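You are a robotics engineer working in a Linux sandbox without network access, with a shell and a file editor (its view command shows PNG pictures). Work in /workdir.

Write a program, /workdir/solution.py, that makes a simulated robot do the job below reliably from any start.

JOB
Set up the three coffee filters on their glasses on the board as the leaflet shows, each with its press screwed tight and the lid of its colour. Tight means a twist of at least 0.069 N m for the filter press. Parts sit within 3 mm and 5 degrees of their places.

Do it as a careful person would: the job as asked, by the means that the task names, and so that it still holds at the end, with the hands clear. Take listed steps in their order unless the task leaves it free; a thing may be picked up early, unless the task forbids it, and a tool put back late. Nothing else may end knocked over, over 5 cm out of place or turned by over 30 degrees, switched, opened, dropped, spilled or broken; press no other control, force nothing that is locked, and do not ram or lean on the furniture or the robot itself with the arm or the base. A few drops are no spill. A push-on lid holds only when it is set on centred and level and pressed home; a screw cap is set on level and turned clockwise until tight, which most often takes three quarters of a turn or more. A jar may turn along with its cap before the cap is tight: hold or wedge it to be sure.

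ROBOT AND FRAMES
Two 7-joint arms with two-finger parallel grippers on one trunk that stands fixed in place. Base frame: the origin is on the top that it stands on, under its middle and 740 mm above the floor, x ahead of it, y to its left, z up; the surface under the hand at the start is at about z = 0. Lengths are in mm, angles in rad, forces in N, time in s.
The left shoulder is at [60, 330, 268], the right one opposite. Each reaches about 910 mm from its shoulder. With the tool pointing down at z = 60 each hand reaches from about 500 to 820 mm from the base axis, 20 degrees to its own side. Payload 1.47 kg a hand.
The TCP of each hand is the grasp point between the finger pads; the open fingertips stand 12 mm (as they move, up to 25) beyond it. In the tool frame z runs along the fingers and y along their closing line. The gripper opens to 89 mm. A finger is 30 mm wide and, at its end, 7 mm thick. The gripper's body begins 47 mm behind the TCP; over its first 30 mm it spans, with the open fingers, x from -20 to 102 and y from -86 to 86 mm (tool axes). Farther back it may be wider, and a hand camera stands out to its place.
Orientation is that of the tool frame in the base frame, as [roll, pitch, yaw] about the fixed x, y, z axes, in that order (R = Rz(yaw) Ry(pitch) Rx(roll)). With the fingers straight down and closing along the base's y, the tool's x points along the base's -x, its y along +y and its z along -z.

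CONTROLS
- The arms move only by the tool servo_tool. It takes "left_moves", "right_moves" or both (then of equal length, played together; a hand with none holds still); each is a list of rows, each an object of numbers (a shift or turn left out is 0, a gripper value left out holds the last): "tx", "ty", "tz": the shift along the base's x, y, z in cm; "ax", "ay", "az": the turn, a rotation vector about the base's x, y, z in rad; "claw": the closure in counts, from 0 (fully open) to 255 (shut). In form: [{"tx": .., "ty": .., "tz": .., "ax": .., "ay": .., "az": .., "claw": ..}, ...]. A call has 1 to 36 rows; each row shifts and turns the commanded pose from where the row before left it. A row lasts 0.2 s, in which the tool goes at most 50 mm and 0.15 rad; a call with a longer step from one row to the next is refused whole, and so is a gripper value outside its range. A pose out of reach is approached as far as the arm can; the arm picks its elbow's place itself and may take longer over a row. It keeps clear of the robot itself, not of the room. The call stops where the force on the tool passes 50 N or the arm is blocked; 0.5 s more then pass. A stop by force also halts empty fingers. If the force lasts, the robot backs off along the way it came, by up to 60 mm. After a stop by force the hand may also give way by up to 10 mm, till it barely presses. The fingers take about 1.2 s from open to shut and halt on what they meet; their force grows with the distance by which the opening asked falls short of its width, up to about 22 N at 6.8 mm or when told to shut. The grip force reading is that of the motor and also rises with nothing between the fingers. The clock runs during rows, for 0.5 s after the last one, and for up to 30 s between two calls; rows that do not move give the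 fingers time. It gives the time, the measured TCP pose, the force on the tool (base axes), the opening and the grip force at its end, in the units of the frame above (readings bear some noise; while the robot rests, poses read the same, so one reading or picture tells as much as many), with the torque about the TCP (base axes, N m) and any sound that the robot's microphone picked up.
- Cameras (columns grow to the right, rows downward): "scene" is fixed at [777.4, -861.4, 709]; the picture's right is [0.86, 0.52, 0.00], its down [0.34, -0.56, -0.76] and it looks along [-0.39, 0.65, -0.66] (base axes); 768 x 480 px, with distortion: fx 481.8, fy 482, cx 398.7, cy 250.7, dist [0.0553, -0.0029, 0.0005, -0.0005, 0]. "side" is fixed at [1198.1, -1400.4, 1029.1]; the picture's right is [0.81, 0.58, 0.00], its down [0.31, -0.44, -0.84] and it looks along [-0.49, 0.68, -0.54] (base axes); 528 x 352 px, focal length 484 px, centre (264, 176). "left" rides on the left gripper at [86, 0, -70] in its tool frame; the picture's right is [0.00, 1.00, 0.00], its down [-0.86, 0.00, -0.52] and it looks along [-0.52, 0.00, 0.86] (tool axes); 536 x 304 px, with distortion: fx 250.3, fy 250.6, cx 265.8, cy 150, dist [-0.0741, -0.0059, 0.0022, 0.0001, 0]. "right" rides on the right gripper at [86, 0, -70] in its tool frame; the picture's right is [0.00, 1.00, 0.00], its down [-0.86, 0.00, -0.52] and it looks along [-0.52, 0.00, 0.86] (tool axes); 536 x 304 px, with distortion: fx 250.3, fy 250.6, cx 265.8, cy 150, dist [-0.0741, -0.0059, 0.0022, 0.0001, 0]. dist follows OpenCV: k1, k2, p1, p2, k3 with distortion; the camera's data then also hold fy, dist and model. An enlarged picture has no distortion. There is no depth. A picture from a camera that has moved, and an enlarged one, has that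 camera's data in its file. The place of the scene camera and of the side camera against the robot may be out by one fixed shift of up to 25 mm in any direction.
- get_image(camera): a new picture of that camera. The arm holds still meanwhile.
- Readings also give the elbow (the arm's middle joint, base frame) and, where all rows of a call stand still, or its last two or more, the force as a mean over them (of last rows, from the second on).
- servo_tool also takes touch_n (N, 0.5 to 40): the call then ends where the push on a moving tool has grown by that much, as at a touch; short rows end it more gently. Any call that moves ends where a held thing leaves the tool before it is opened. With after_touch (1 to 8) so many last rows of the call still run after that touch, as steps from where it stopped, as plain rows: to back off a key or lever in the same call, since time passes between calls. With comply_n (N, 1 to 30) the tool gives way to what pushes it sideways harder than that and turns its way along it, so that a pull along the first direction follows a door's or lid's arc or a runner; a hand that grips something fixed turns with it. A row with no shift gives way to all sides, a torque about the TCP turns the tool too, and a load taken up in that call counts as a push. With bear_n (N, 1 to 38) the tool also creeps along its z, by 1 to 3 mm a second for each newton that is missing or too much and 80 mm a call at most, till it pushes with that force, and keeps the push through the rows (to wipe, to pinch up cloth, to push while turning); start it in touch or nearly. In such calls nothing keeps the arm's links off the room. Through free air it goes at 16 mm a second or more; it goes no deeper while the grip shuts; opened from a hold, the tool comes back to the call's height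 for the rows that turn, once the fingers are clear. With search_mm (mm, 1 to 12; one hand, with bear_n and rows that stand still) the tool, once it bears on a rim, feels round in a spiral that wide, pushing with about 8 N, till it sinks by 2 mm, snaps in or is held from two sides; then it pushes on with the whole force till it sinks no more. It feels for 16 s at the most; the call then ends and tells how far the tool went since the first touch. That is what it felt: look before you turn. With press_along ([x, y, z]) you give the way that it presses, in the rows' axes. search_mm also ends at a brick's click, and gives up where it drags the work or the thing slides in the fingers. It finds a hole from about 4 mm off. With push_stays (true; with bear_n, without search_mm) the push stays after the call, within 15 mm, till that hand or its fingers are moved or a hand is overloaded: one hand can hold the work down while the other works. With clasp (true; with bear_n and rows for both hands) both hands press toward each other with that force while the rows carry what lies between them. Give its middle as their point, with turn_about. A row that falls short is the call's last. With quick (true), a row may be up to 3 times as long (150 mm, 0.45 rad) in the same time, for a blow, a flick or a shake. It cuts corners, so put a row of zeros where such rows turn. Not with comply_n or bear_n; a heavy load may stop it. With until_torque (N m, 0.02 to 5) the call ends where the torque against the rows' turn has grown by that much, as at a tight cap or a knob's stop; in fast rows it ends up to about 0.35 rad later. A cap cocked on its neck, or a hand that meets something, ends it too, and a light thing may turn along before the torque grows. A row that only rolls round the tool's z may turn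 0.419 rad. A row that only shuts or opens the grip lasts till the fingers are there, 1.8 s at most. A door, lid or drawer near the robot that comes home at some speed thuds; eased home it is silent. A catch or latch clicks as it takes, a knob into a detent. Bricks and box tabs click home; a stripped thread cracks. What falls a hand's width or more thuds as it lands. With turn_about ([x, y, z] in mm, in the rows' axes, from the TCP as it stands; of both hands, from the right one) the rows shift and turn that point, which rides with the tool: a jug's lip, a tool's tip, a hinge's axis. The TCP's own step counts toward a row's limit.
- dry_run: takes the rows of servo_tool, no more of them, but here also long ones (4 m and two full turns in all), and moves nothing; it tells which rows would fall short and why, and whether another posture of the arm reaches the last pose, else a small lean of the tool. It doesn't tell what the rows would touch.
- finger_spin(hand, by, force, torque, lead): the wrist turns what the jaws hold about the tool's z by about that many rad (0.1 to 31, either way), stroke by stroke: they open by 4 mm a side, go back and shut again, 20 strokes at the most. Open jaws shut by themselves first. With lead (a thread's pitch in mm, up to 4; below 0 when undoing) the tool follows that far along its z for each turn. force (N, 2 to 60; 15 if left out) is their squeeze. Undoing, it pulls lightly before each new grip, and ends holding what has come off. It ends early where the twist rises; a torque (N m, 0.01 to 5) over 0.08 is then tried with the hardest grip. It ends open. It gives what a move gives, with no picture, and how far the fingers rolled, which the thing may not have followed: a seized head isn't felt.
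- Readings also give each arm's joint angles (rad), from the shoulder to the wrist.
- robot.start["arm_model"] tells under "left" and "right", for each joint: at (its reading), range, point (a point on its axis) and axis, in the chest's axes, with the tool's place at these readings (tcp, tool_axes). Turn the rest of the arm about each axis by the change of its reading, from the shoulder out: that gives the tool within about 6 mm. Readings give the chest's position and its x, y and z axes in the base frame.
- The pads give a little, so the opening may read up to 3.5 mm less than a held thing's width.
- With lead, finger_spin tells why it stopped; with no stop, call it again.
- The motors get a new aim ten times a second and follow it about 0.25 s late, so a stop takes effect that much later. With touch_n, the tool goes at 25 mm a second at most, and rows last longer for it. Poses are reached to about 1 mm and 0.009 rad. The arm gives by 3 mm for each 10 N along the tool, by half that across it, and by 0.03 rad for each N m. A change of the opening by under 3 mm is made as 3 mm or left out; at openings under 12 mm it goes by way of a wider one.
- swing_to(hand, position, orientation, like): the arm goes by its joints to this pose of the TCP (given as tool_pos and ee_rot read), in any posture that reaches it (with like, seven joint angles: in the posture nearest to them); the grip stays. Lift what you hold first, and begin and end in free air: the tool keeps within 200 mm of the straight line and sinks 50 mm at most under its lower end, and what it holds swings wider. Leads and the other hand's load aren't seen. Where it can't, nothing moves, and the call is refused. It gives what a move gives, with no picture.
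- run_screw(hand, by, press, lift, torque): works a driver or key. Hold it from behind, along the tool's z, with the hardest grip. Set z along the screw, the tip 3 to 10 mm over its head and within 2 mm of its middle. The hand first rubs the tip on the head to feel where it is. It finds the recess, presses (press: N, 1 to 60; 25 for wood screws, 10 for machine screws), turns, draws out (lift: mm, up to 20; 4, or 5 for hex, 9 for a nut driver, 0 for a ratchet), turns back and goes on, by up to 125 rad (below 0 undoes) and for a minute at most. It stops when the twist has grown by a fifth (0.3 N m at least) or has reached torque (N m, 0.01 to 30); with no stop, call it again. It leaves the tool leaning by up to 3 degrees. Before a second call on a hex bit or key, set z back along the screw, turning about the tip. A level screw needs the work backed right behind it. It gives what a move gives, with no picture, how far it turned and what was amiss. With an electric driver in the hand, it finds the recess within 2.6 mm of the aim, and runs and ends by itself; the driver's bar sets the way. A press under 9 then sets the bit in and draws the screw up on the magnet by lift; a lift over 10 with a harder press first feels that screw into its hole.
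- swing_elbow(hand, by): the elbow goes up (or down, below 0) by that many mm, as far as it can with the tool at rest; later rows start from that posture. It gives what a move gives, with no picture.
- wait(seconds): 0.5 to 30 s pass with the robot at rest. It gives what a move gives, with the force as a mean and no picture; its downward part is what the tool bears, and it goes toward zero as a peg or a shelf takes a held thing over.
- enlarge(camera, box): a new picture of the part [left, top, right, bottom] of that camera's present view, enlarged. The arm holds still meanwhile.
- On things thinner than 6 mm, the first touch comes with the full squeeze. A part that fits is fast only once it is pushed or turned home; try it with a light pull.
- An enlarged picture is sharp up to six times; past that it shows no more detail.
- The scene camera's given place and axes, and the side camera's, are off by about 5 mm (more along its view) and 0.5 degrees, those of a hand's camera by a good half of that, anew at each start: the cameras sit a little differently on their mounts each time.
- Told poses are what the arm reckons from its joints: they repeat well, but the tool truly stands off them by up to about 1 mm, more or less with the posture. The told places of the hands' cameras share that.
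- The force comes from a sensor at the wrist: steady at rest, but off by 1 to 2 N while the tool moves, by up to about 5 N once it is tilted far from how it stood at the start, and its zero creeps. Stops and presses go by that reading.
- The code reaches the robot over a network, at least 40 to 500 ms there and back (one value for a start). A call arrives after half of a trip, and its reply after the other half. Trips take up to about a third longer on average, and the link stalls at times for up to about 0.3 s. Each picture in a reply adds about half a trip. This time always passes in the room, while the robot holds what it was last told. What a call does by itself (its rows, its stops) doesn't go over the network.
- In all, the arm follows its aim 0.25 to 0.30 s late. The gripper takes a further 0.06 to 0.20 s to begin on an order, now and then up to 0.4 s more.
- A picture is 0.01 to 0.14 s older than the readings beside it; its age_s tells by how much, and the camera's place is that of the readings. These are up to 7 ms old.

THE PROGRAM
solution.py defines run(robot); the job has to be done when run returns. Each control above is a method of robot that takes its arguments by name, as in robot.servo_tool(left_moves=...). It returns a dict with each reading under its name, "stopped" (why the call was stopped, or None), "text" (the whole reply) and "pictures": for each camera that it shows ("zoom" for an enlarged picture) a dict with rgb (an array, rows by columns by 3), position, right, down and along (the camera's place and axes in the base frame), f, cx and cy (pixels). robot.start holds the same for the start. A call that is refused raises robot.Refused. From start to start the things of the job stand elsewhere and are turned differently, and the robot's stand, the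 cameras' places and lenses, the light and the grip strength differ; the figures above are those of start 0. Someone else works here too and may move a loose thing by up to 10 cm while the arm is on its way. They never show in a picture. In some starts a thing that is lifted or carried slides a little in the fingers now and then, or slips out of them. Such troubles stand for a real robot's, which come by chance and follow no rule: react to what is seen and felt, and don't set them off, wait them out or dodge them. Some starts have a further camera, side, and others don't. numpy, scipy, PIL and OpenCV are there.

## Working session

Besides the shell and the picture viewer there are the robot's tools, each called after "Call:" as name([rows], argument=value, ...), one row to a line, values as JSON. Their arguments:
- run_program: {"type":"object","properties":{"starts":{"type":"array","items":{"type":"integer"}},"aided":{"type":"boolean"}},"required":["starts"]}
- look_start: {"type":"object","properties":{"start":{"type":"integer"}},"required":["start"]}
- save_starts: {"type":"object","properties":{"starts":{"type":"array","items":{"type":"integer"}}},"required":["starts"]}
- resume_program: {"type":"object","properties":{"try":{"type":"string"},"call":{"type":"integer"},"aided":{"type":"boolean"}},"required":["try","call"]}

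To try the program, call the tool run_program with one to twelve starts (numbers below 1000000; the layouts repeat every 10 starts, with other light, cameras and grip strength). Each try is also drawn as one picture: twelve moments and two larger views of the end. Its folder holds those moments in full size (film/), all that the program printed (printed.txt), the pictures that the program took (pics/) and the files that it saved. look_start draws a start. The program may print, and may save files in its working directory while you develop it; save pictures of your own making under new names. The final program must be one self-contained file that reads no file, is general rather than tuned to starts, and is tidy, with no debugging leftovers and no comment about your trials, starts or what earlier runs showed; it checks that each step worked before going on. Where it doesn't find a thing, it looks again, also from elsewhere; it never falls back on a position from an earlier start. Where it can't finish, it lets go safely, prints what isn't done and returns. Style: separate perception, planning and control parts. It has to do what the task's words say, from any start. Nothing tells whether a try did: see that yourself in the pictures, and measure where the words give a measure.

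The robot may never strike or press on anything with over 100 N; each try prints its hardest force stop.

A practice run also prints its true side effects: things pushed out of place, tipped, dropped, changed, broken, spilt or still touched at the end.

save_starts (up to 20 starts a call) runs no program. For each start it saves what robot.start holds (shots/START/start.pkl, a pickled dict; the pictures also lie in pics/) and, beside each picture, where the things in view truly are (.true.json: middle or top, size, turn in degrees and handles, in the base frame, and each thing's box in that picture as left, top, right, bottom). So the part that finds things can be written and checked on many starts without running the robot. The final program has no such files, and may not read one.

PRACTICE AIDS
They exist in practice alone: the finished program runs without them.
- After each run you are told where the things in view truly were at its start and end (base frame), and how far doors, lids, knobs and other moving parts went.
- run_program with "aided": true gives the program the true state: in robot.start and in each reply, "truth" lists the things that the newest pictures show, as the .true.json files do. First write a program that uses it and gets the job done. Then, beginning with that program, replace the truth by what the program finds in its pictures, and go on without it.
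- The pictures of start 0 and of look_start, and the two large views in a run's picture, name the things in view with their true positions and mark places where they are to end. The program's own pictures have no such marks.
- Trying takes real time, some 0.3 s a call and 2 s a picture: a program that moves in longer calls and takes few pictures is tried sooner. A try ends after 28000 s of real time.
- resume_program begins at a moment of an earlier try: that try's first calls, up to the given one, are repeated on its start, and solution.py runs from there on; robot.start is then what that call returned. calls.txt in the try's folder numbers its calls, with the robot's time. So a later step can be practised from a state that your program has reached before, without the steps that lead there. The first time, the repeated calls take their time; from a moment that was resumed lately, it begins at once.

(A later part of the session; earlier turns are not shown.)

```bash
cd /workdir && cat src/50_plan.py
```

```text
# ======================================================================================
# Planning: what is known, and the postures for looking, moving parts and turning
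# ======================================================================================

@dataclass(eq=False)
class Station:
    """One ring of the board, followed in stack by the parts that stand in it."""
    stack: list
    colour: str = ""
    tight: bool = False
    turned: float = 0.0         # how far the press has been turned
    sunk: float = 0.0           # and how far it has gone down

    @property
    def ring(self):
        return self.stack[0]

    @property
    def socket(self):
        """The thing whose rim the next part goes into."""
        return [thing for thing in self.stack if thing.shape is not PRESS][-1]

    def holds(self, shape):
        return any(thing.shape is shape for thing in self.stack)

    def wanted(self):
        """The kinds of the parts that it still lacks, the next one first."""
        return [(shape, self.colour if (shape, self.colour) in KINDS else "pale")
                for shape in STEPS if not self.holds(shape)]

    def seat(self, shape):
        """Where the foot of the next part belongs."""
        return np.append(self.socket.foot[:2], shape.seat)

    def take_off(self, thing):
        """Notes that this part, with all that was on it, no longer sits here."""
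        del self.stack[self.stack.index(thing):]
        if not self.holds(PRESS):
            self.tight, self.turned, self.sunk = False, 0.0, 0.0


@dataclass
class World:
    table: np.ndarray           # corners of the table as far as it has been seen
    open_air: np.ndarray        # points that the robot filled at the start
    leaflet: Leaflet = None
    stations: list = field(default_factory=list)
    loose: list = field(default_factory=list)
    unknown_below: float = 280  # up to this height there may be things that have not been found yet

    def wall(self):
        """A wall may stand along any edge of the table, till the leaflet shows which is the far one."""
        yaws = np.arange(72) * np.pi / 36
        if self.leaflet:
            yaws = self.leaflet.yaw + np.pi / 2 + np.linspace(-0.5, 0.5, 21)
        outward = heading(yaws)
        limits = (np.vstack([self.table, self.open_air]) @ outward.T).max(0) + 15
        return lambda p: (limits - p @ outward.T).min(-1)

    def tall_bodies(self):
        return MAST + self.leaflet_stand()

    def leaflet_stand(self):
        if not self.leaflet:
            return []
        leaflet, height = self.leaflet, LEAFLET_SLANT * np.cos(LEAFLET_LEAN)
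        stand = box(leaflet.foot + leaflet.back * LEAFLET_DEPTH / 2, leaflet.yaw,
                    np.array([LEAFLET_WIDTH / 2 + 4, LEAFLET_DEPTH / 2 + 8, height + 6]))
        return [intersection(stand, half_space(leaflet.foot + 6 * leaflet.normal, leaflet.normal))]

    def board(self):
        if not self.stations:
            return []
        first, last = self.stations[0].ring.foot, self.stations[-1].ring.foot
        return [box((first + last) / 2 * FLAT, np.arctan2(*(last - first)[1::-1]), np.append(BOARD_HALF, RING.seat))]

    def level(self, points):
        """The height of the top, table or board, under these points."""
        return RING.seat * (distance_to(self.board(), points * FLAT) < 0)

    def bodies(self, without=(), floor=True):
        things = [body for thing in self.things() if thing not in without for body in solid(thing)]
        fixed = MAST + [self.wall()] + [half_space(UP * self.unknown_below, UP)] * floor
        return self.leaflet_stand() + self.board() + things + [widened(body, 6) for body in fixed]

    def things(self):
        return self.loose + [thing for station in self.stations for thing in station.stack]

    def perched(self):
        """The loose parts that have landed on a station."""
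        return [part for part in self.loose if part.level > RING.seat + 12]

    def missing(self):
        """How many parts of each kind are neither in place nor known to be anywhere else."""
        wanted = Counter(kind for station in self.stations for kind in station.wanted())
        return wanted - Counter(part.kind for part in self.loose)

    def table_points(self, margin):
        ground = ground_grid(30).reshape(-1, 3)
        return ground[within(self.table, ground, margin)]


@dataclass
class Hold:
    """How a part sits between the pads: the hand's tilt when the part is upright, and its foot (tool frame)."""
    shape: Shape
    width: float
    tilt: float
    foot: np.ndarray

    @classmethod
    def from_above(cls, shape, tilt):
        """The part's axis crosses the pads near their lowest corner, which stays at its lowest grip."""
        up = np.array([np.sin(tilt), 0, -np.cos(tilt)])
        tip = fingertip_reach(shape.width)
        aside = -np.tanh(tilt / 0.3) * (7 if shape.grip_depth < 10 else 0)
        crossing = np.array([aside, 0, tip - shape.grip_depth])
        corner = np.array([-15 * np.sign(tilt), 0, tip])
        return cls(shape, shape.width, tilt, crossing - up * ((crossing - corner) @ up + shape.lowest_grip))

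    @classmethod
    def at_waist(cls, shape, tilt, waist, aside):
        """The part's axis crosses the pads at a waist; None if they would meet a wider place first."""
        up, across = np.array([[np.sin(tilt), 0, -np.cos(tilt)], [np.cos(tilt), 0, np.sin(tilt)]])
        width = 2 * shape.radius_at(waist)
        tip = fingertip_reach(width)
        foot = np.array([aside, 0, tip - min(shape.grip_depth + 1, 9)]) - waist * up
        pads = lattice(np.arange(-17, 18), (0,), tip + 2 - np.arange(60)) - foot
        widest = 2 * np.sqrt(np.max(shape.radius_at(pads @ up) ** 2 - (pads @ across) ** 2))
        return cls(shape, widest, tilt, foot) if widest < width + 4.5 else None

    @classmethod
    def at_corner(cls, shape, tilt, short):
        """For a part at the end of the arm's reach: the pads' far corner stops short of its axis, in radii."""
        up, across = np.array([[np.sin(tilt), 0, -np.cos(tilt)], [np.cos(tilt), 0, np.sin(tilt)]])
        corner = np.array([15, 0, fingertip_reach(shape.width)])
        foot = corner + short * shape.width / 2 * across - (shape.height - 6) * up
        return cls(shape, shape.width * np.sqrt(1 - max(short, 0) ** 2), tilt, foot)

    def seen_as(self, thing, position, axes):
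        x, _, z = thing.axis @ axes
        return replace(self, tilt=np.arctan2(x, -z), foot=(thing.foot - position) @ axes)

    @property
    def axis(self):
        return np.array([np.sin(self.tilt), 0, -np.cos(self.tilt)])

    @property
    def open_gap(self):
        return self.width + 17

    @property
    def release_gap(self):
        return self.width + 14

    @property
    def standoff(self):
        """How far back along its fingers the hand must be for the fingertips to be clear of the part."""
        points = skin(self.thing())
        return fingertip_reach(self.open_gap) - points[np.abs(points[:, 0]) < 20, 2].min() + 8

    def tool_pose(self, foot, yaw, axis=UP):
        """Where the tool is when the part has this foot and axis; yaw goes round that axis."""
        axes = frame_along(axis) @ tool_axes(yaw + np.arctan2(axis[1], axis[0]), self.tilt)
        return foot - axes @ self.foot, axes

    def thing(self, position=np.zeros(3), axes=np.eye(3)):
        return Thing(self.shape, "", position + axes @ self.foot, axes @ self.axis)

    def spheres(self):
        points = skin(self.thing())
        return np.column_stack([points, np.full(len(points), 3.0)])

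    def ways_down(self):
        """How the part can be let go over a bare table, to stand or else to lie; the cheapest way first.

        Each way is its cost, whether the part will stand, the hand's tilt and the height of the part's middle.
        """
        shape, ways = self.shape, []
        for rest, slack in ((0, shape.safe_lean), (shape.leans[0], 0.35), (-shape.leans[0], 0.35)):
            for share in (0, -0.5, 0.5, -1, 1):
                tilt = self.tilt + rest + share * slack
                axes = tool_axes(0, tilt)
                resting = shape.middle_height(axes @ self.axis)
                drop = max(5 - hand_height(self.width, resting * UP - axes @ self.thing().middle, axes), 0)
                if abs(tilt) < 1.1 and drop < 10:
                    cost = 30 * (rest != 0) + 8 * abs(share) + 0.7 * drop + 6 * abs(tilt)
                    ways.append((cost, rest == 0, tilt, resting + drop))
        return sorted(ways)


def solid(thing):
    """Bodies that cover a thing."""
    if thing.axis[2] > 0.98:
        return [upright_cylinder(thing.foot, radius, thing.foot[2] + top) for radius, top in thing.shape.hull]
    return [capsule(thing.at(12), thing.at(thing.shape.height - 12), thing.shape.radius + 3)]


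def skin(thing):
    """Points all over a thing's outer side."""
    heights = np.linspace(1, thing.shape.height - 1, 4)
    radii = np.array([max(r for r, top in thing.shape.hull if top >= z) for z in heights])
    around = heading(np.arange(10) * np.pi / 5) @ frame_along(thing.axis).T
    return (thing.at(heights)[:, None] + radii[:, None, None] * around).reshape(-1, 3)


@dataclass
class Pick:
    side: str
    part: Thing
    hold: Hold
    yaw: float
    posture: np.ndarray     # from where the hand looks, and then goes in along its fingers
    lift: np.ndarray
    lifted: np.ndarray      # the posture after that lift
    merit: float


@dataclass
class Place:
    yaw: float
    posture: np.ndarray     # from where the hand sees both the part and its seat
    hover: float            # the height of the part's foot over the other stacks
    merit: float


@dataclass
class Lay:
    spot: np.ndarray
    position: np.ndarray    # the tool's pose when it lets go
    axes: np.ndarray
    posture: np.ndarray     # from where the hand goes straight down to that pose
    merit: float


class Planner:
    SWIVELS = (0.0, 0.6, -0.6, 1.2, -1.2)
    TILTS = np.radians([0, 15, 30, -15, 42, 52, -30, 62])
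    AMPLE = 22.0            # clearance beyond which more is no gain
    LEAST = -3.0            # the covering spheres stand off the real hand by more than this
    BETWEEN_ARMS = 55.0     # the robot refuses to bring its arms closer

    def __init__(self, world, arms):
        self.world, self.arms = world, arms
        self.failures = Counter()       # by hand and tilt, in the present step

    def other_arm(self, side, posture, margin=0.0):
        arm = self.arms[other(side)]
        centres, radii = arm.bulk(posture[None])
        links = [balls(centres[0], radii), capsule(arm.shoulder - 20 * UP, arm.shoulder, BASE_RADIUS)]
        return [widened(body, margin) for body in links] + [upright_cylinder(arm.shoulder, BASE_RADIUS + margin / 4, BASE_TOP)]

    def space(self, side, other_posture, gap=FULL_GAP, hold=None, without=(), floor=True):
        bodies = self.world.bodies(without, floor) + self.other_arm(side, other_posture, self.BETWEEN_ARMS)
        return Space(self.arms[side], bodies, gap, hold.spheres() if hold else None)

    def postures(self, side, position, axes, swivels=SWIVELS):
        """Postures for some of these poses, and the index of the pose for each."""
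        arm = self.arms[side]
        index = np.repeat(np.arange(len(axes)), len(swivels))
        if not len(index):
            return np.zeros((0, 7)), index
        position = np.broadcast_to(position, (len(axes), 3))
        q, found = arm.solve(position[index], axes[index], np.tile(swivels, len(axes)))
        q, index = q[found], index[found]
        agile = arm.agility(q) > 0.035 if len(q) else []
        return q[agile], index[agile]

    def merit(self, clearance, q, start):
        """Room counts most; then a short way, a plain elbow and a wrist far from its stops."""
        merit = (np.minimum(clearance, self.AMPLE) - 0.7 * travel(start, q) - 1.5 * np.abs(q[:, 2])
                 - 6 * np.maximum(np.abs(q[:, 6]) - 2.4, 0) - 2 * np.maximum(np.abs(q[:, 4]) - 1.2, 0))
        return np.where(clearance >= self.LEAST, merit, -np.inf)

    def rest(self, side, posture):
        """A posture that leaves the table to the other arm."""
        arm, partner = self.arms[side], self.arms[other(side)]
        q = arm.raised(np.radians(np.arange(-132, 133, 12)), np.clip(posture[6], -2, 2))
        centres, radii = arm.bulk(q)
        crowding = 0
        for thing in self.world.things():
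            above = thing.foot * FLAT + 480 * UP
            work = [capsule(partner.shoulder + 280 * UP, above, 0), capsule(above, thing.foot, 0)]
            crowding += np.maximum(260 - (distance_to(work, centres) - radii).min(1), 0) ** 2 / 1000
        room = Space(arm, self.world.bodies()).clearance(q)
        return q[np.argmax(20 * np.minimum(room, 35) - crowding - 3 * travel(posture, q))]

    def viewpoints(self, side, other_posture, targets, distance, tilts):
        """Free postures that aim the camera at one of the targets, with the camera's places and axes."""
        index, yaw, tilt = lattice(np.arange(len(targets)), np.arange(12) * np.pi / 6, tilts).T
        axes, targets = tool_axes(yaw, tilt), targets[index.astype(int)]
        cameras = targets - distance * axes @ CAMERA_AXES[2]
        q, which = self.postures(side, cameras - axes @ CAMERA_IN_TOOL, axes, (0.0, 0.7, -0.7))
        if len(q):
            good = self.space(side, other_posture).clearance(q) > 25
            good &= self.in_sight(side, other_posture, cameras[which], targets[which])
            q, which = q[good], which[good]
        return q, cameras[which], CAMERA_AXES @ axes[which].transpose(0, 2, 1)

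    def in_sight(self, side, other_posture, cameras, points):
        blocks = (self.world.tall_bodies() + self.other_arm(side, other_posture)
                  + [upright_cylinder(self.arms[side].shoulder, BASE_RADIUS, BASE_TOP)])
        shares = np.linspace(0.1, 0.92, 11)[:, None]
        rays = cameras[..., None, :] + shares * (points - cameras)[..., None, :]
        return distance_to(blocks, rays).min(-1) > 8

    def pick(self, side, start, other_posture, part, hold):
        """The best way for this hand to take a part in this hold, or None."""
        yaws = np.radians(np.arange(0, 360, 12))
        position, axes = hold.tool_pose(part.foot, yaws, part.axis)
        space = self.space(side, other_posture, hold.open_gap, without=[part], floor=False)
        height = np.minimum(*(hand_height(gap, position, axes) for gap in (hold.width, hold.open_gap)))
        slant = np.arccos(np.clip(-axes[:, 2, 2], -1, 1))
        free = np.nonzero((height > 3) & (slant < 1.15) & (space.hand_clearance(position, axes) >= self.LEAST))[0]
        q, which = self.postures(side, position[free], axes[free])
        if not len(q):
            return None
        which = free[which]
        fingers = axes[which, :, 2]
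        backed, room = space.slide(q, -(hold.standoff + 35) * fingers)
        lifts = np.stack([np.broadcast_to(LIFT * UP, fingers.shape), -LIFT * fingers])
        path = skin(part) + UNSEAT * UP + np.linspace(0, 1, 7)[:, None, None, None, None] * lifts[:, :, None]
        loaded = distance_to(space.bodies, path).min((0, 3))
        lifted, lift_room = map(np.stack, zip(*(space.slide(q, UNSEAT * UP + lift, 25) for lift in lifts)))
        lift_room = np.where(loaded >= min(loaded[:, 0].max() - 1, 5), lift_room, -99) + [[0.5], [0]]
        room = np.minimum.reduce([room, lift_room.max(0), 3 * (height[which] - 2)])
        merit = self.merit(room, backed, start) - 6 * slant[which] - 12 * np.abs(axes[which, 2, 1])
        best = np.argmax(merit)
        if merit[best] == -np.inf:
            return None
        way = lift_room[:, best].argmax(), best
        return Pick(side, part, hold, yaws[which[best]], backed[best], lifts[way], lifted[way], merit[best])

    def place(self, side, start, other_posture, hold, station, without=()):
        """The best way to set the held part on this station, or None."""
        yaws, seat = np.radians(np.arange(0, 360, 12)), station.seat(hold.shape)
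        q, which = self.postures(side, *hold.tool_pose(seat, yaws))
        space = self.space(side, other_posture, hold.release_gap, without=[*station.stack, *without])
        if len(q):
            free = space.clearance(q) >= self.LEAST
            q, which = q[free], which[free]
        if not len(q):
            return None
        hover = max(max(thing.top[2] for thing in self.world.things() if thing not in without) + 28, seat[2] + 60)
        q, room = space.slide(q, (hover - seat[2]) * UP, 20)
        camera = (CAMERA_IN_TOOL - hold.foot) @ tool_axes(0, hold.tilt).T + hover * UP
        sight = tool_axes(0, hold.tilt) @ [-np.sin(0.25), 0, np.cos(0.25)]
        aside = np.clip(camera[0] + sight[0] / sight[2] * (station.stack[-1].top[2] - camera[2]), 0, 110)
        q, more_room = space.slide(q, -aside * heading(yaws[which]), 25)
        loaded = self.space(side, other_posture, hold.width, hold, without).clearance(q)
        merit = self.merit(np.minimum.reduce([room, more_room, loaded]), q, start) - 6 * abs(hold.tilt)
        best = np.argmax(merit)
        return Place(yaws[which[best]], q[best], hover, merit[best]) if merit[best] > -np.inf else None

    def free_spots(self, side, without):
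        """A few roomy spots of the table, not far from the board and handy for both arms."""
        ground = self.world.table_points(80)
        room = distance_to(self.world.bodies(without, floor=False), ground + 15 * UP)
        away = np.linalg.norm(ground - self.world.stations[1].ring.foot, axis=1)
        merit = np.minimum(room, 130) - 0.05 * away - 0.3 * np.maximum(200 - ground[:, 0], 0)
        for arm, weight in ((self.arms[side], 0.5), (self.arms[other(side)], 0.15)):
            merit -= weight * np.maximum(np.abs(np.linalg.norm((ground - arm.shoulder) * FLAT, axis=1) - 500) - 80, 0)
        spots = []
        for i in np.argsort(-merit):
            if room[i] > 55 and len(spots) < 3 and all(np.linalg.norm(ground[i] - spot) > 110 for spot in spots):
                spots.append(ground[i])
        return np.reshape(spots, (-1, 3))

    def lay(self, side, start, other_posture, hold, without=()):
        """The best way to set the held part down on a free spot, or None.

        If it has to lie, it is left with its top toward the shoulder, as it can then be stood up.
        """
        spots, best = self.free_spots(side, without), None
        index, yaws = lattice(np.arange(len(spots)), np.arange(18) * np.pi / 9).T
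        spots = spots[index.astype(int)]
        space = self.space(side, other_posture, hold.release_gap, without=without, floor=False)
        loaded = self.space(side, other_posture, hold.width, hold, without, floor=False)
        for cost, stands, tilt, height in hold.ways_down():
            if best and best.merit > self.AMPLE - cost - 5:
                break
            axes = tool_axes(yaws, tilt)
            position = spots + height * UP - axes @ hold.thing().middle
            q, which = self.postures(side, position, axes, (0.0, 0.7, -0.7))
            if not len(q):
                continue
            above, room = loaded.slide(q, LAY_HOVER * UP, 30)
            _, room_back = space.slide(q, -hold.standoff * axes[which, :, 2] + 10 * UP, 20)
            inward = np.sum(axes @ hold.axis * unit((self.arms[side].shoulder - spots) * FLAT), 1)[which]
            merit = self.merit(np.minimum(room, room_back), above, start) - cost - (not stands) * 10 * (1 - inward)
            i = np.argmax(merit)
            if merit[i] > (best.merit if best else -np.inf):
                best = Lay(spots[which[i]], position[which[i]], axes[which[i]], above[i], merit[i])
        return best

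    def transfer(self, moves, starts, rests, busy):
        """Of these (part, station) pairs, the one to do next and its pick; or None.

        starts and rests give each arm's present and resting posture; busy is the arm that worked last.
        """
        best, best_merit = None, -np.inf
        for part, station in moves:
            for tilt in self.TILTS:
                for side in (busy, other(busy)):
                    penalty = 2 * (side != busy) + 15 * self.failures[side, tilt]
                    if self.AMPLE - 6 * abs(tilt) - penalty - 3 <= best_merit:
                        continue
                    pick = self.pick(side, starts[side], rests[other(side)], part, Hold.from_above(part.shape, tilt))
                    place = pick and self.place(side, pick.lifted, rests[other(side)], pick.hold, station, [part])
                    merit = min(pick.merit, place.merit) - penalty if place else -np.inf
                    if merit > best_merit:
                        merit -= 0.5 * self.detours(starts[side], rests[other(side)], pick, place.posture)
                    if merit > best_merit:
                        best, best_merit = (pick, station), merit
            if best_merit > 8:
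                break
        return best

    def holds_for(self, part):
        """The holds in which a part may be taken and set down again, with their risk and the cost of setting down."""
        shape = part.shape
        holds = [Hold.from_above(shape, tilt) for tilt in self.TILTS if part.lean < 0.8]
        if not part.standing:
            tilts = [tilt for tilt in np.radians(np.arange(-175, 180, 10)) if abs(abs(tilt) - part.lean) < 1.15]
            holds += [Hold.at_waist(shape, *choice) for choice in lattice(tilts, shape.waists, (-8, 0, 8))]
        risks = [(0, hold) for hold in holds if hold]
        if part.standing:
            risks += [(40 + 60 * short, Hold.at_corner(shape, tilt, short))
                      for tilt, short in lattice((0.9, 1.0, 1.1), (-0.3, 0, 0.15, 0.3))]
        costed = [(risk, ways[0][0], hold) for risk, hold in risks if (ways := hold.ways_down())]
        return sorted(costed, key=lambda entry: entry[0] + entry[1])

    def relocation(self, part, starts, rests):
        """The best pick after which a part can be set down on a free spot, or None."""
        best, best_merit = None, -np.inf
        for risk, cost, hold in self.holds_for(part):
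            for side in HANDS:
                penalty, hope = risk + 15 * self.failures[side, hold.tilt], self.AMPLE - cost - 5
                if self.AMPLE - 5 - penalty + hope <= best_merit:
                    continue
                pick = self.pick(side, starts[side], rests[other(side)], part, hold)
                if not pick or pick.merit - penalty + hope <= best_merit:
                    continue
                lay = self.lay(side, pick.lifted, rests[other(side)], hold, [part])
                merit = pick.merit + lay.merit - penalty if lay else -np.inf
                if merit > best_merit:
                    merit -= 0.5 * self.detours(starts[side], rests[other(side)], pick, lay.posture)
                if merit > best_merit:
                    best, best_merit = pick, merit
        return best

    def detours(self, start, other_posture, pick, goal):
        """How many corners the ways to the part and on to a goal have."""
        empty = self.space(pick.side, other_posture, pick.hold.open_gap)
        loaded = self.space(pick.side, other_posture, pick.hold.width, pick.hold, [pick.part])
        there = empty.route(start, pick.posture)
        on = there and loaded.route(pick.lifted, goal)
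        return len(there + on) - 2 if on else np.inf

    def turning(self, side, start, other_posture, station):
        """A posture over the press's knob, the tool's yaw there, and how far it can turn clockwise."""
        step = 0.2
        yaws = np.arange(-np.pi, np.pi, step)
        working = station.stack[-1].top + fingertip_reach(0) * UP
        q, which = self.postures(side, working, tool_axes(yaws, 0))
        if not len(q):
            return None
        arm, space = self.arms[side], self.space(side, other_posture, 0, without=station.stack)
        above, room = space.slide(q, TURNING_HOVER * UP, 20)
        able, stroke = room > 12, np.zeros(len(q))
        for i in range(1, 24):
            q, there = arm.follow(q, working, tool_axes(yaws[which] - i * step, 0), 2)
            able &= there & (np.abs(q[:, 6]) < 2.75) & arm.within_limits(q) & (space.clearance(q) > 12)
            stroke += step * able
        merit = self.merit(room, above, start) + 8 * stroke
        best = np.argmax(np.where(stroke > 0.7, merit, -np.inf))
        return (above[best], yaws[which[best]], stroke[best]) if stroke[best] > 0.7 else None


UNSEAT, LIFT, LAY_HOVER, TURNING_HOVER, CLEAR_HEIGHT = 12.0, 70.0, 90.0, 40.0, 140.0


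def other(side):
    return HANDS[side == HANDS[0]]


def travel(start, q):
    return np.abs((q - start) * JOINT_WEIGHTS).max(-1)
```

```bash
cd /workdir && cat src/60_hand.py src/70_cell.py
```

```text
# ======================================================================================
# Control: one arm with its gripper and camera
# ======================================================================================

class Trouble(Exception):
    """A step did not work out as planned."""


class Hand:
    MOST_ROWS = 36
    SAG_DOWN, SAG_OUT, SAG_LEAN = 0.7, 0.17, 0.0008     # mm and rad for each newton of a downward push

    def __init__(self, robot, side, readings):
        self.robot, self.side, self.readings = robot, side, readings
        self.arm = Arm(robot.start["arm_model"][side], np.array(robot.start["chest position"], float))
        self.mount_error = np.zeros(6)
        self.lens = robot.start["pictures"][side]
        self.aim, self.aim_axes = self.position, self.axes      # the commanded pose, which rows start from

    def reading(self, name):
        return np.array(self.readings[f"{self.side}_{name}"], float)

    @property
    def posture(self):
        return self.reading("joint angles")

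    @property
    def position(self):
        return self.reading("tool_pos")

    @property
    def axes(self):
        return Rotation.from_euler("xyz", self.reading("ee_rot")).as_matrix()

    @property
    def gap(self):
        return float(self.reading("finger_gap"))

    def call(self, control, **arguments):
        try:
            reply = getattr(self.robot, control)(**arguments)
        except self.robot.Refused as refusal:
            raise Trouble(f"{control} was refused: {refusal}") from None
        self.readings.update(reply)
        return reply

    def servo(self, rows, **options):
        """Plays rows, each a shift and a turn. Returns why the arm stopped early, or None."""
        moves = [dict(zip(("tx", "ty", "tz", "ax", "ay", "az"), map(float, (*shift / 10, *rotation))))
                 for shift, rotation in rows]
        for first in range(0, len(moves), self.MOST_ROWS):
            chunk = {f"{self.side}_moves": moves[first:first + self.MOST_ROWS]}
            if stopped := self.call("servo_tool", **chunk, **options)["stopped"]:
                break
        for shift, rotation in rows:
            self.aim, self.aim_axes = self.aim + shift, turn(rotation) @ self.aim_axes
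        self.review_aim()
        return stopped

    def review_aim(self):
        """The reading scatters about the commanded pose; it is trusted only where the two clearly part."""
        off = self.position - self.aim
        self.aim = self.aim + np.where(np.abs(off) > 1.8, off, 0)
        if np.linalg.norm(turn_between(self.aim_axes, self.axes)) > 0.02:
            self.aim_axes = self.axes

    def rows_to(self, position, axes, speed):
        shift = position - self.aim
        rotation = np.zeros(3) if axes is None else turn_between(self.aim_axes, axes)
        count = int(max(np.linalg.norm(shift) / (0.2 * speed), np.linalg.norm(rotation) / 0.1)) + 1
        return [(shift / count, rotation / count)] * count

    def glide(self, position, axes=None, speed=100):
        """Goes straight to a pose through free air."""
        stopped = self.servo(self.rows_to(position, axes, speed))
        if stopped or np.linalg.norm(position - self.position) > 6:
            raise Trouble(f"the {self.side} hand did not arrive: {stopped or 'out of reach'}")

    def back_off(self):
        """Draws back along the fingers and upward, as far as that is easy."""
        self.servo(self.rows_to(self.position + 30 * (UP - self.axes[:, 2]), None, 60), touch_n=8)

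    def rise(self, height):
        """Goes straight up to this height, as far as that is easy."""
        if self.position[2] < height:
            self.servo(self.rows_to(self.position * FLAT + height * UP, None, 100))

    def feel(self, position, force, speed):
        """Goes straight toward a point. Returns whether it touched something on the way."""
        stopped = self.servo(self.rows_to(position, None, speed), touch_n=force)
        if stopped and "as much as was asked" not in stopped:
            raise Trouble(f"the {self.side} hand was stopped: {stopped}")
        return bool(stopped)

    def swing(self, route):
        """Goes by straight joint paths through these postures, and comes to rest."""
        for posture in route:
            self.swing_to(posture)
        if route:
            self.call("wait", seconds=0.5)
            self.review_aim()

    def swing_to(self, posture):
        """A stretch that the robot refuses as a whole is done in halves."""
        position, axes = self.arm.pose(posture)
        try:
            stopped = self.call("swing_to", hand=self.side, position=position.tolist(), like=posture.tolist(),
                                orientation=Rotation.from_matrix(axes).as_euler("xyz").tolist())["stopped"]
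        except Trouble:
            if travel(self.posture, posture) < 0.2:
                return self.glide(position, axes)
            self.swing_to((self.posture + posture) / 2)
            return self.swing_to(posture)
        self.aim, self.aim_axes = (self.position, self.axes) if stopped else (position, axes)
        if stopped:
            raise Trouble(f"the {self.side} arm was stopped: {stopped}")

    def set_gap(self, gap):
        gap = min(gap, FULL_GAP)
        if abs(gap - self.gap) > 2:
            self.call("servo_tool", **{f"{self.side}_moves": [{"claw": round(255 * (1 - gap / FULL_GAP))}]})

    def picture(self):
        return View(self.call("get_image", camera=self.side)["pictures"][self.side], self.mount_error)

    def close_up(self, points):
        """An enlarged picture of these points."""
        right, down, along = CAMERA_AXES @ self.axes.T
        whole = View({**self.lens, "position": self.position + self.axes @ CAMERA_IN_TOOL,
                      "right": right, "down": down, "along": along}, self.mount_error)
        pixels = np.clip(whole.project(points), 0, whole.size)
        low, high = pixels.min(0), pixels.max(0)
        if min(high - low) < 16:
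            return self.picture()
        reply = self.call("enlarge", camera=self.side, box=[int(x) for x in (*low, *high)])
        return View(reply["pictures"]["zoom"], self.mount_error)

    def fingers(self):
        """The hand's body as far as its own camera may see it."""
        spheres = hand_spheres(self.gap)
        spheres = spheres[(spheres[:, 0] < 40) & (spheres[:, 2] > -90)]
        return balls(self.position + spheres[:, :3] @ self.axes.T, spheres[:, 3])

    def press_and_turn(self, point, force, angle, step, torque):
        """From a light touch at this point, presses down, turns clockwise and eases off again.

        Returns how far it turned and whether the twist grew by this torque. The arm sags and leans
        outward under the push, so the push grows in stages and the tool is steered back each time.
        """
        still, steered, righted = np.zeros((3, 3))
        inward = unit((self.arm.shoulder - point) * FLAT)
        stages = int(np.ceil(force / 9))
        for stage in range(1, stages + 1 + (stages > 1)):
            more = (stage <= stages) * force / stages * inward
            shift = (point - self.position) * FLAT + self.SAG_OUT * more
            rotation = (stages > 1) * np.cross(self.axes[:, 2], self.SAG_LEAN * more - UP)
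            self.servo([(shift / 2, rotation / 2)] * 2 + [(still, still)], bear_n=force * min(stage / stages, 1))
            steered, righted = steered + shift, righted + rotation
        before, count = self.axes, int(np.ceil(angle / step))
        stopped = self.servo([(still, -angle / count * turn(righted) @ UP)] * count, bear_n=force, until_torque=torque)
        if stopped and "torque" not in stopped:
            raise Trouble(f"the {self.side} hand was stopped: {stopped}")
        turned = (0.3 - turn_between(before, self.axes)[2]) % (2 * np.pi) - 0.3
        if not stopped:
            self.servo([((self.SAG_DOWN * force * UP - steered) / 3, -righted / 3)] * 3)
        return turned, bool(stopped)

    def roll_back(self, position, angle):
        count = int(abs(angle) / 0.4) + 1
        self.glide(position)
        self.servo([(np.zeros(3), angle / count * UP)] * count)


# ======================================================================================
# Control: both arms in the room
# ======================================================================================

class Team:
    """Moves the hands among the known things and takes their pictures."""

    def __init__(self, robot):
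        readings = dict(robot.start)
        self.hands = {side: Hand(robot, side, readings) for side in HANDS}
        self.busy = HANDS[0]
        filled = []
        for hand in self.hands.values():
            centres, radii = hand.arm.bulk(hand.posture[None])
            filled.append(centres[0, :, None] + radii[:, None, None] * heading(np.arange(12) * np.pi / 6))
        table = table_outline([View(picture) for picture in robot.start["pictures"].values()])
        self.world = World(table, np.reshape(filled, (-1, 3)))
        self.planner = Planner(self.world, {side: hand.arm for side, hand in self.hands.items()})

    def partner(self, hand):
        return self.hands[other(hand.side)]

    def postures(self):
        return {side: hand.posture for side, hand in self.hands.items()}

    def rests(self):
        return {side: self.planner.rest(side, hand.posture) for side, hand in self.hands.items()}

    def route(self, hand, posture, hold=None):
        space = self.planner.space(hand.side, self.partner(hand).posture, hand.gap, hold)
        return [] if travel(hand.posture, posture) < 0.03 else space.route(hand.posture, posture)

    def go(self, hand, posture, hold=None):
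        route = self.route(hand, posture, hold)
        if route is None:
            raise Trouble(f"the {hand.side} arm has no free way")
        hand.swing(route)

    def engage(self, side, rests):
        """Gives the table to this hand."""
        self.busy = side
        self.go(self.hands[other(side)], rests[other(side)])
        return self.hands[side]

    def picture(self, hand):
        """A wide view in which all but the table and its loose things is masked."""
        view = hand.picture()
        view.shade([hand.fingers(), upright_cylinder(hand.arm.shoulder, BASE_RADIUS, BASE_TOP), *MAST,
                    *self.planner.other_arm(hand.side, self.partner(hand).posture)])
        return view

    def close_up(self, hand, thing, behind=(), held=None, margin=1.35):
        """An enlarged view of a thing, in which what may hide it is masked."""
        view = hand.close_up(thing.middle + margin * (skin(thing) - thing.middle))
        near = [another for another in self.world.things() if another is not thing and another not in behind
                and np.linalg.norm((another.foot - thing.foot) * FLAT) < 160]
        bodies = [hand.fingers(), *MAST, *(body for another in near for body in solid(another))]
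        if held:
            heights = np.linspace(0, held.shape.height, 9)
            bodies.append(balls(held.at(heights), held.shape.radius_at(np.clip(heights, 1, heights[-1] - 1))))
        view.shade(bodies)
        return view


class Survey:
    """Finds the leaflet, the board and the parts with the hands' cameras."""
    TILTS = np.radians([10, 31, 52])

    def __init__(self, team):
        self.team, self.world = team, team.world
        self.views = []             # wide views that have not been charted yet
        self.calibrated = set()

    def face(self, hands, targets, distance, gain, tilts=TILTS):
        """Takes one of these hands to the reachable viewpoint that gain(cameras, axes, side) rates best."""
        options = []
        for hand in hands:
            q, cameras, axes = self.team.planner.viewpoints(
                hand.side, self.team.partner(hand).posture, np.atleast_2d(targets), distance, tilts)
            if len(q):
                merits = gain(cameras, axes, hand.side) - 0.08 * travel(hand.posture, q) - 0.1 * np.abs(q[:, 2])
                options += [(merit, hand, posture) for merit, posture in zip(merits, q)]
        for _, hand, posture in sorted(options, key=lambda option: -option[0])[:8]:
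            if (route := self.team.route(hand, posture)) is not None:
                hand.set_gap(FULL_GAP)
                hand.swing(route)
                return hand
        return None

    def look(self, *viewpoint):
        """A wide view from such a viewpoint, or None."""
        if hand := self.face(*viewpoint):
            self.views.append(self.team.picture(hand))
        return hand and self.views[-1]

    def close_ups(self, points, behind):
        """For each of these points, close views from two sides. behind holds for each the things not to mask."""
        centre, rays, sides, views = np.mean(points, 0), [], [], []

        def gain(cameras, _, side):
            ray = unit(cameras - centre)
            apart = np.min([np.linalg.norm(ray - earlier, axis=1) for earlier in rays] + [np.full(len(ray), 0.8)], 0)
            return 3 * apart - 2 * np.abs(ray[:, 2] - 0.85) + 0.4 * (side in sides)

        for distance in (240, 240, 330, 330):
            if len(views) < 2 and (hand := self.face(self.team.hands.values(), centre, distance + 20 * len(points),
                                                     gain, np.radians([-10, 5, 31, 55]))):
                views.append([self.team.close_up(hand, Thing.about(GLASS, "", point, UP), things, margin=2.0)
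                              for point, things in zip(points, behind)])
                rays.append(unit(views[-1][0].position - centre))
                sides.append(hand.side)
        return list(zip(*views))

    def explore(self, ground, need):
        """Looks at those points of the table that need it most, and lowers their need."""
        def shown(cameras, axes):
            local = (ground - cameras[:, None]) @ axes.transpose(0, 2, 1)
            x, y = local[..., 0] / local[..., 2], local[..., 1] / local[..., 2]
            near = np.linalg.norm(ground - cameras[:, None], axis=-1) < 1.5 * cameras[:, None, 2]
            return (np.abs(x) < 0.85) & (y > -0.52) & (y < 0.25) & near & (local[..., 2] > 0)

        def gain(cameras, axes, side):
            worth = shown(cameras, axes) * need
            merit, partner = worth.sum(1) / 3, self.team.hands[other(side)]
            for i in np.argsort(-merit)[:40]:
                seen = np.nonzero(worth[i])[0]
                merit[i] = need[seen] @ self.team.planner.in_sight(side, partner.posture, cameras[i], ground[seen])
            return merit / np.sort(need)[-250:].sum() * 3

        targets, left = [], need.copy()
        for _ in range(8):
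            targets.append(ground[np.argmax(left)])
            left *= np.linalg.norm(ground - targets[-1], axis=1) > 130
        view = self.look(self.team.hands.values(), np.array(targets), 300 + max(self.world.unknown_below, 120), gain)
        need *= np.where(shown(view.position[None], view.axes[None])[0] & view.sees(ground), 0.3, 0.9) if view else (
            np.where(left > 0, 1, 0.3))
        return view

    def locate(self, pattern, facing, accept):
        """A pattern's pose, from a view of its own. facing(pose) gives the point to aim at and its normal."""
        ground = self.world.table_points(20)
        need, tried = np.ones(len(ground)), []
        for attempt in range(12):
            scene = View(self.team.hands[self.team.busy].call("get_image", camera="scene")["pictures"]["scene"])
            pose, score = max((pattern.find(views) for views in ([scene], self.views) if views), key=lambda f: f[1])
            if score < 0.3 or attempt % 3 == 2:
                self.explore(ground, need)
                continue
            point, normal = facing(pose)

            def gain(cameras, axes, _):
                return -axes[:, 2] @ normal - sum(np.linalg.norm(cameras - place, axis=1) < 120 for place in tried)

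            view = self.look(self.team.hands.values(), point, 400, gain, np.radians([-30, -10, 10, 31, 52]))
            if view:
                tried.append(view.position)
                pose, score = pattern.find([view])
                if score > 0.45 and (result := accept(view, pose)):
                    return result
        raise Trouble("the leaflet or the board was not found")

    def find_leaflet(self):
        """Returns the colours that the leaflet shows, from its left to its right."""
        def facing(pose):
            self.world.leaflet = Leaflet(pose * FLAT, pose[2])
            return self.world.leaflet.at(40, 110), self.world.leaflet.normal

        def accept(view, pose):
            facing(pose)
            return read_colours(view, self.world.leaflet)

        colours = self.locate(LEAFLET_PATTERN, facing, accept)
        self.world.unknown_below = GLASS.height + 10
        for view in self.views:
            view.shade(self.world.tall_bodies())
        return colours

    def find_board(self):
        colours = self.find_leaflet()

        def accept(view, pose):
            along = heading(pose[2]) * np.sign(np.cos(pose[2] - self.world.leaflet.yaw))
            rings = [measure(view, Thing(RING, "gold", pose * FLAT + i * RING_SPACING * along + RING.seat * UP), 12)
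                     for i in (-1, 0, 1)]
            return all(rings) and rings

        rings = self.locate(BOARD_PATTERN, lambda pose: (pose * FLAT + RING.seat * UP, UP), accept)
        self.world.stations = [Station([ring], colour) for ring, colour in zip(rings, colours)]

    def calibrate(self, side):
        """Mends one camera's place from views of the rings that differ as much as they can."""
        hand, views = self.team.engage(side, self.team.rests()), []
        rings = [station.ring for station in self.world.stations]

        def gain(cameras, axes, _):
            apart = [np.linalg.norm(turn_between(view.axes, axes), axis=1) for view in views]
            return np.min(apart + [np.full(len(axes), 1.4)], 0)

        for distance in (300, 210, 210, 300, 210, 260, 260, 350, 350):
            views += filter(None, [self.look([hand], rings[1].top, distance, gain, np.radians([0, 31, 55]))])
            if len(views) >= 5 and (found := calibrate(views, rings)):
                for station, ring in zip(self.world.stations, found):
                    station.stack[0] = ring
                return self.calibrated.add(side)
        raise Trouble(f"the {side} camera could not be calibrated on the board")

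    def mask(self, view):
        stacks = [body for station in self.world.stations for thing in station.stack for body in solid(thing)]
        view.shade(self.world.tall_bodies() + self.world.board() + stacks)
        return view

    def find_parts(self, fallen):
        """Looks over the table till every part that is not yet in place has been seen well.

        If parts may have fallen, each that turns up in a new place is examined.
        """
        world = self.world
        perched = world.perched()
        known = [(part, part) for part in world.loose if part not in perched]
        lying = {kind for station in world.stations for kind in station.wanted() if fallen and kind[1] == "pale"}
        ground, chart = world.table_points(20), Chart(world.table, world.level, lying)
        need = 0.02 + np.exp(-np.sum((ground - world.stations[1].ring.foot) ** 2, 1) / 450 ** 2)
        world.unknown_below = GLASS.height + 10
        for _ in range(18):
            while self.views:
                chart.add(self.mask(self.views.pop()))
            need = np.minimum(need, 0.3 ** chart.looks_at(ground))
            world.loose, unexamined = list(perched), []
            for sign, score, looks in chart.parts():
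                results = [part for spot, part in known if explains(spot, sign)]
                if score < 0.5 or looks < 1.4:
                    if looks < 2.5 and sign.kind in world.missing():
                        need[np.argmin(np.linalg.norm(ground - sign.foot, axis=1))] += 30 * score ** 2
                elif fallen and not results:
                    unexamined.append(sign)
                elif (part := results[-1] if fallen else sign) and part.kind in world.missing():
                    world.loose += [part] * (not any(coincide(part, listed) for listed in world.loose))
            missing = world.missing()
            if not missing:
                break
            if sign := next((sign for sign in unexamined if any(sign.colour == colour for _, colour in missing)), None):
                known.append((sign, self.examine(sign.middle, [kind for kind in KINDS if kind[1] == sign.colour])))
            else:
                self.explore(ground, need)
        world.unknown_below = 0

    def examine(self, near, kinds):
        """The part of one of these kinds, not yet known, that rests near this point; or None."""
        known = [thing for thing in self.world.things() if np.linalg.norm((thing.middle - near) * FLAT) < 90]
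        for views in self.close_ups([near], [()]):
            return identify(views, kinds, near, known, self.world.level(near))
        return None

    def review_stations(self):
        """Makes sure of what stands on each ring, and notes the parts that have landed there."""
        stations, perched = self.world.stations, self.world.perched()
        views = self.close_ups([station.socket.top for station in stations],
                               [station.stack + perched for station in stations])
        if not views:
            raise Trouble("the board cannot be seen")
        self.world.loose = [part for part in self.world.loose if part not in perched]
        for station, its_views in zip(stations, views):
            while not self.finds_part_on(station, its_views) and (doubted := self.doubted(station, its_views)):
                station.take_off(doubted)

    def finds_part_on(self, station, views):
        """Looks for a missing part on top of this station, and notes it as seated or as loose."""
        kinds, known = list(self.world.missing()), [slide_fit(views, thing, 3)[0] for thing in station.stack]
        for kind in station.wanted()[:1]:
            if kind in kinds and sits(views, seated := Thing(*kind, station.seat(kind[0])), known):
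                station.stack.append(seated)
                return True
        if stray := kinds and identify(views, kinds, station.socket.top + 14 * UP, known):
            self.world.loose.append(stray)
        return bool(stray)

    @staticmethod
    def doubted(station, views):
        """The top part of this station, unless it is seen to sit well. A tight press counts as one with its cup."""
        top = station.socket if station.tight else station.stack[-1]
        known = [slide_fit(views, thing, 3)[0] for thing in station.stack if thing is not top]
        return None if top is station.ring or sits(views, top, known) else top

    def unchanged(self, hand):
        """Whether a fresh view from this hand shows the loose things where they are believed to be."""
        chart = Chart(self.world.table, self.world.level)
        chart.add(self.mask(self.team.picture(hand)))
        signs, standing = chart.parts(0.2), [part for part in self.world.loose if part.standing and part.level < 5]
        for sign, score, _ in signs:
            if score > 0.6 and not any(np.linalg.norm((sign.middle - part.middle)[:2]) < (16 if part in standing else 45)
                                       for part in self.world.loose):
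                return False
        return all(chart.looks_at(part.foot) < 0.9 or any(overlap(sign, part) for sign, _, _ in signs)
                   for part in standing)
```

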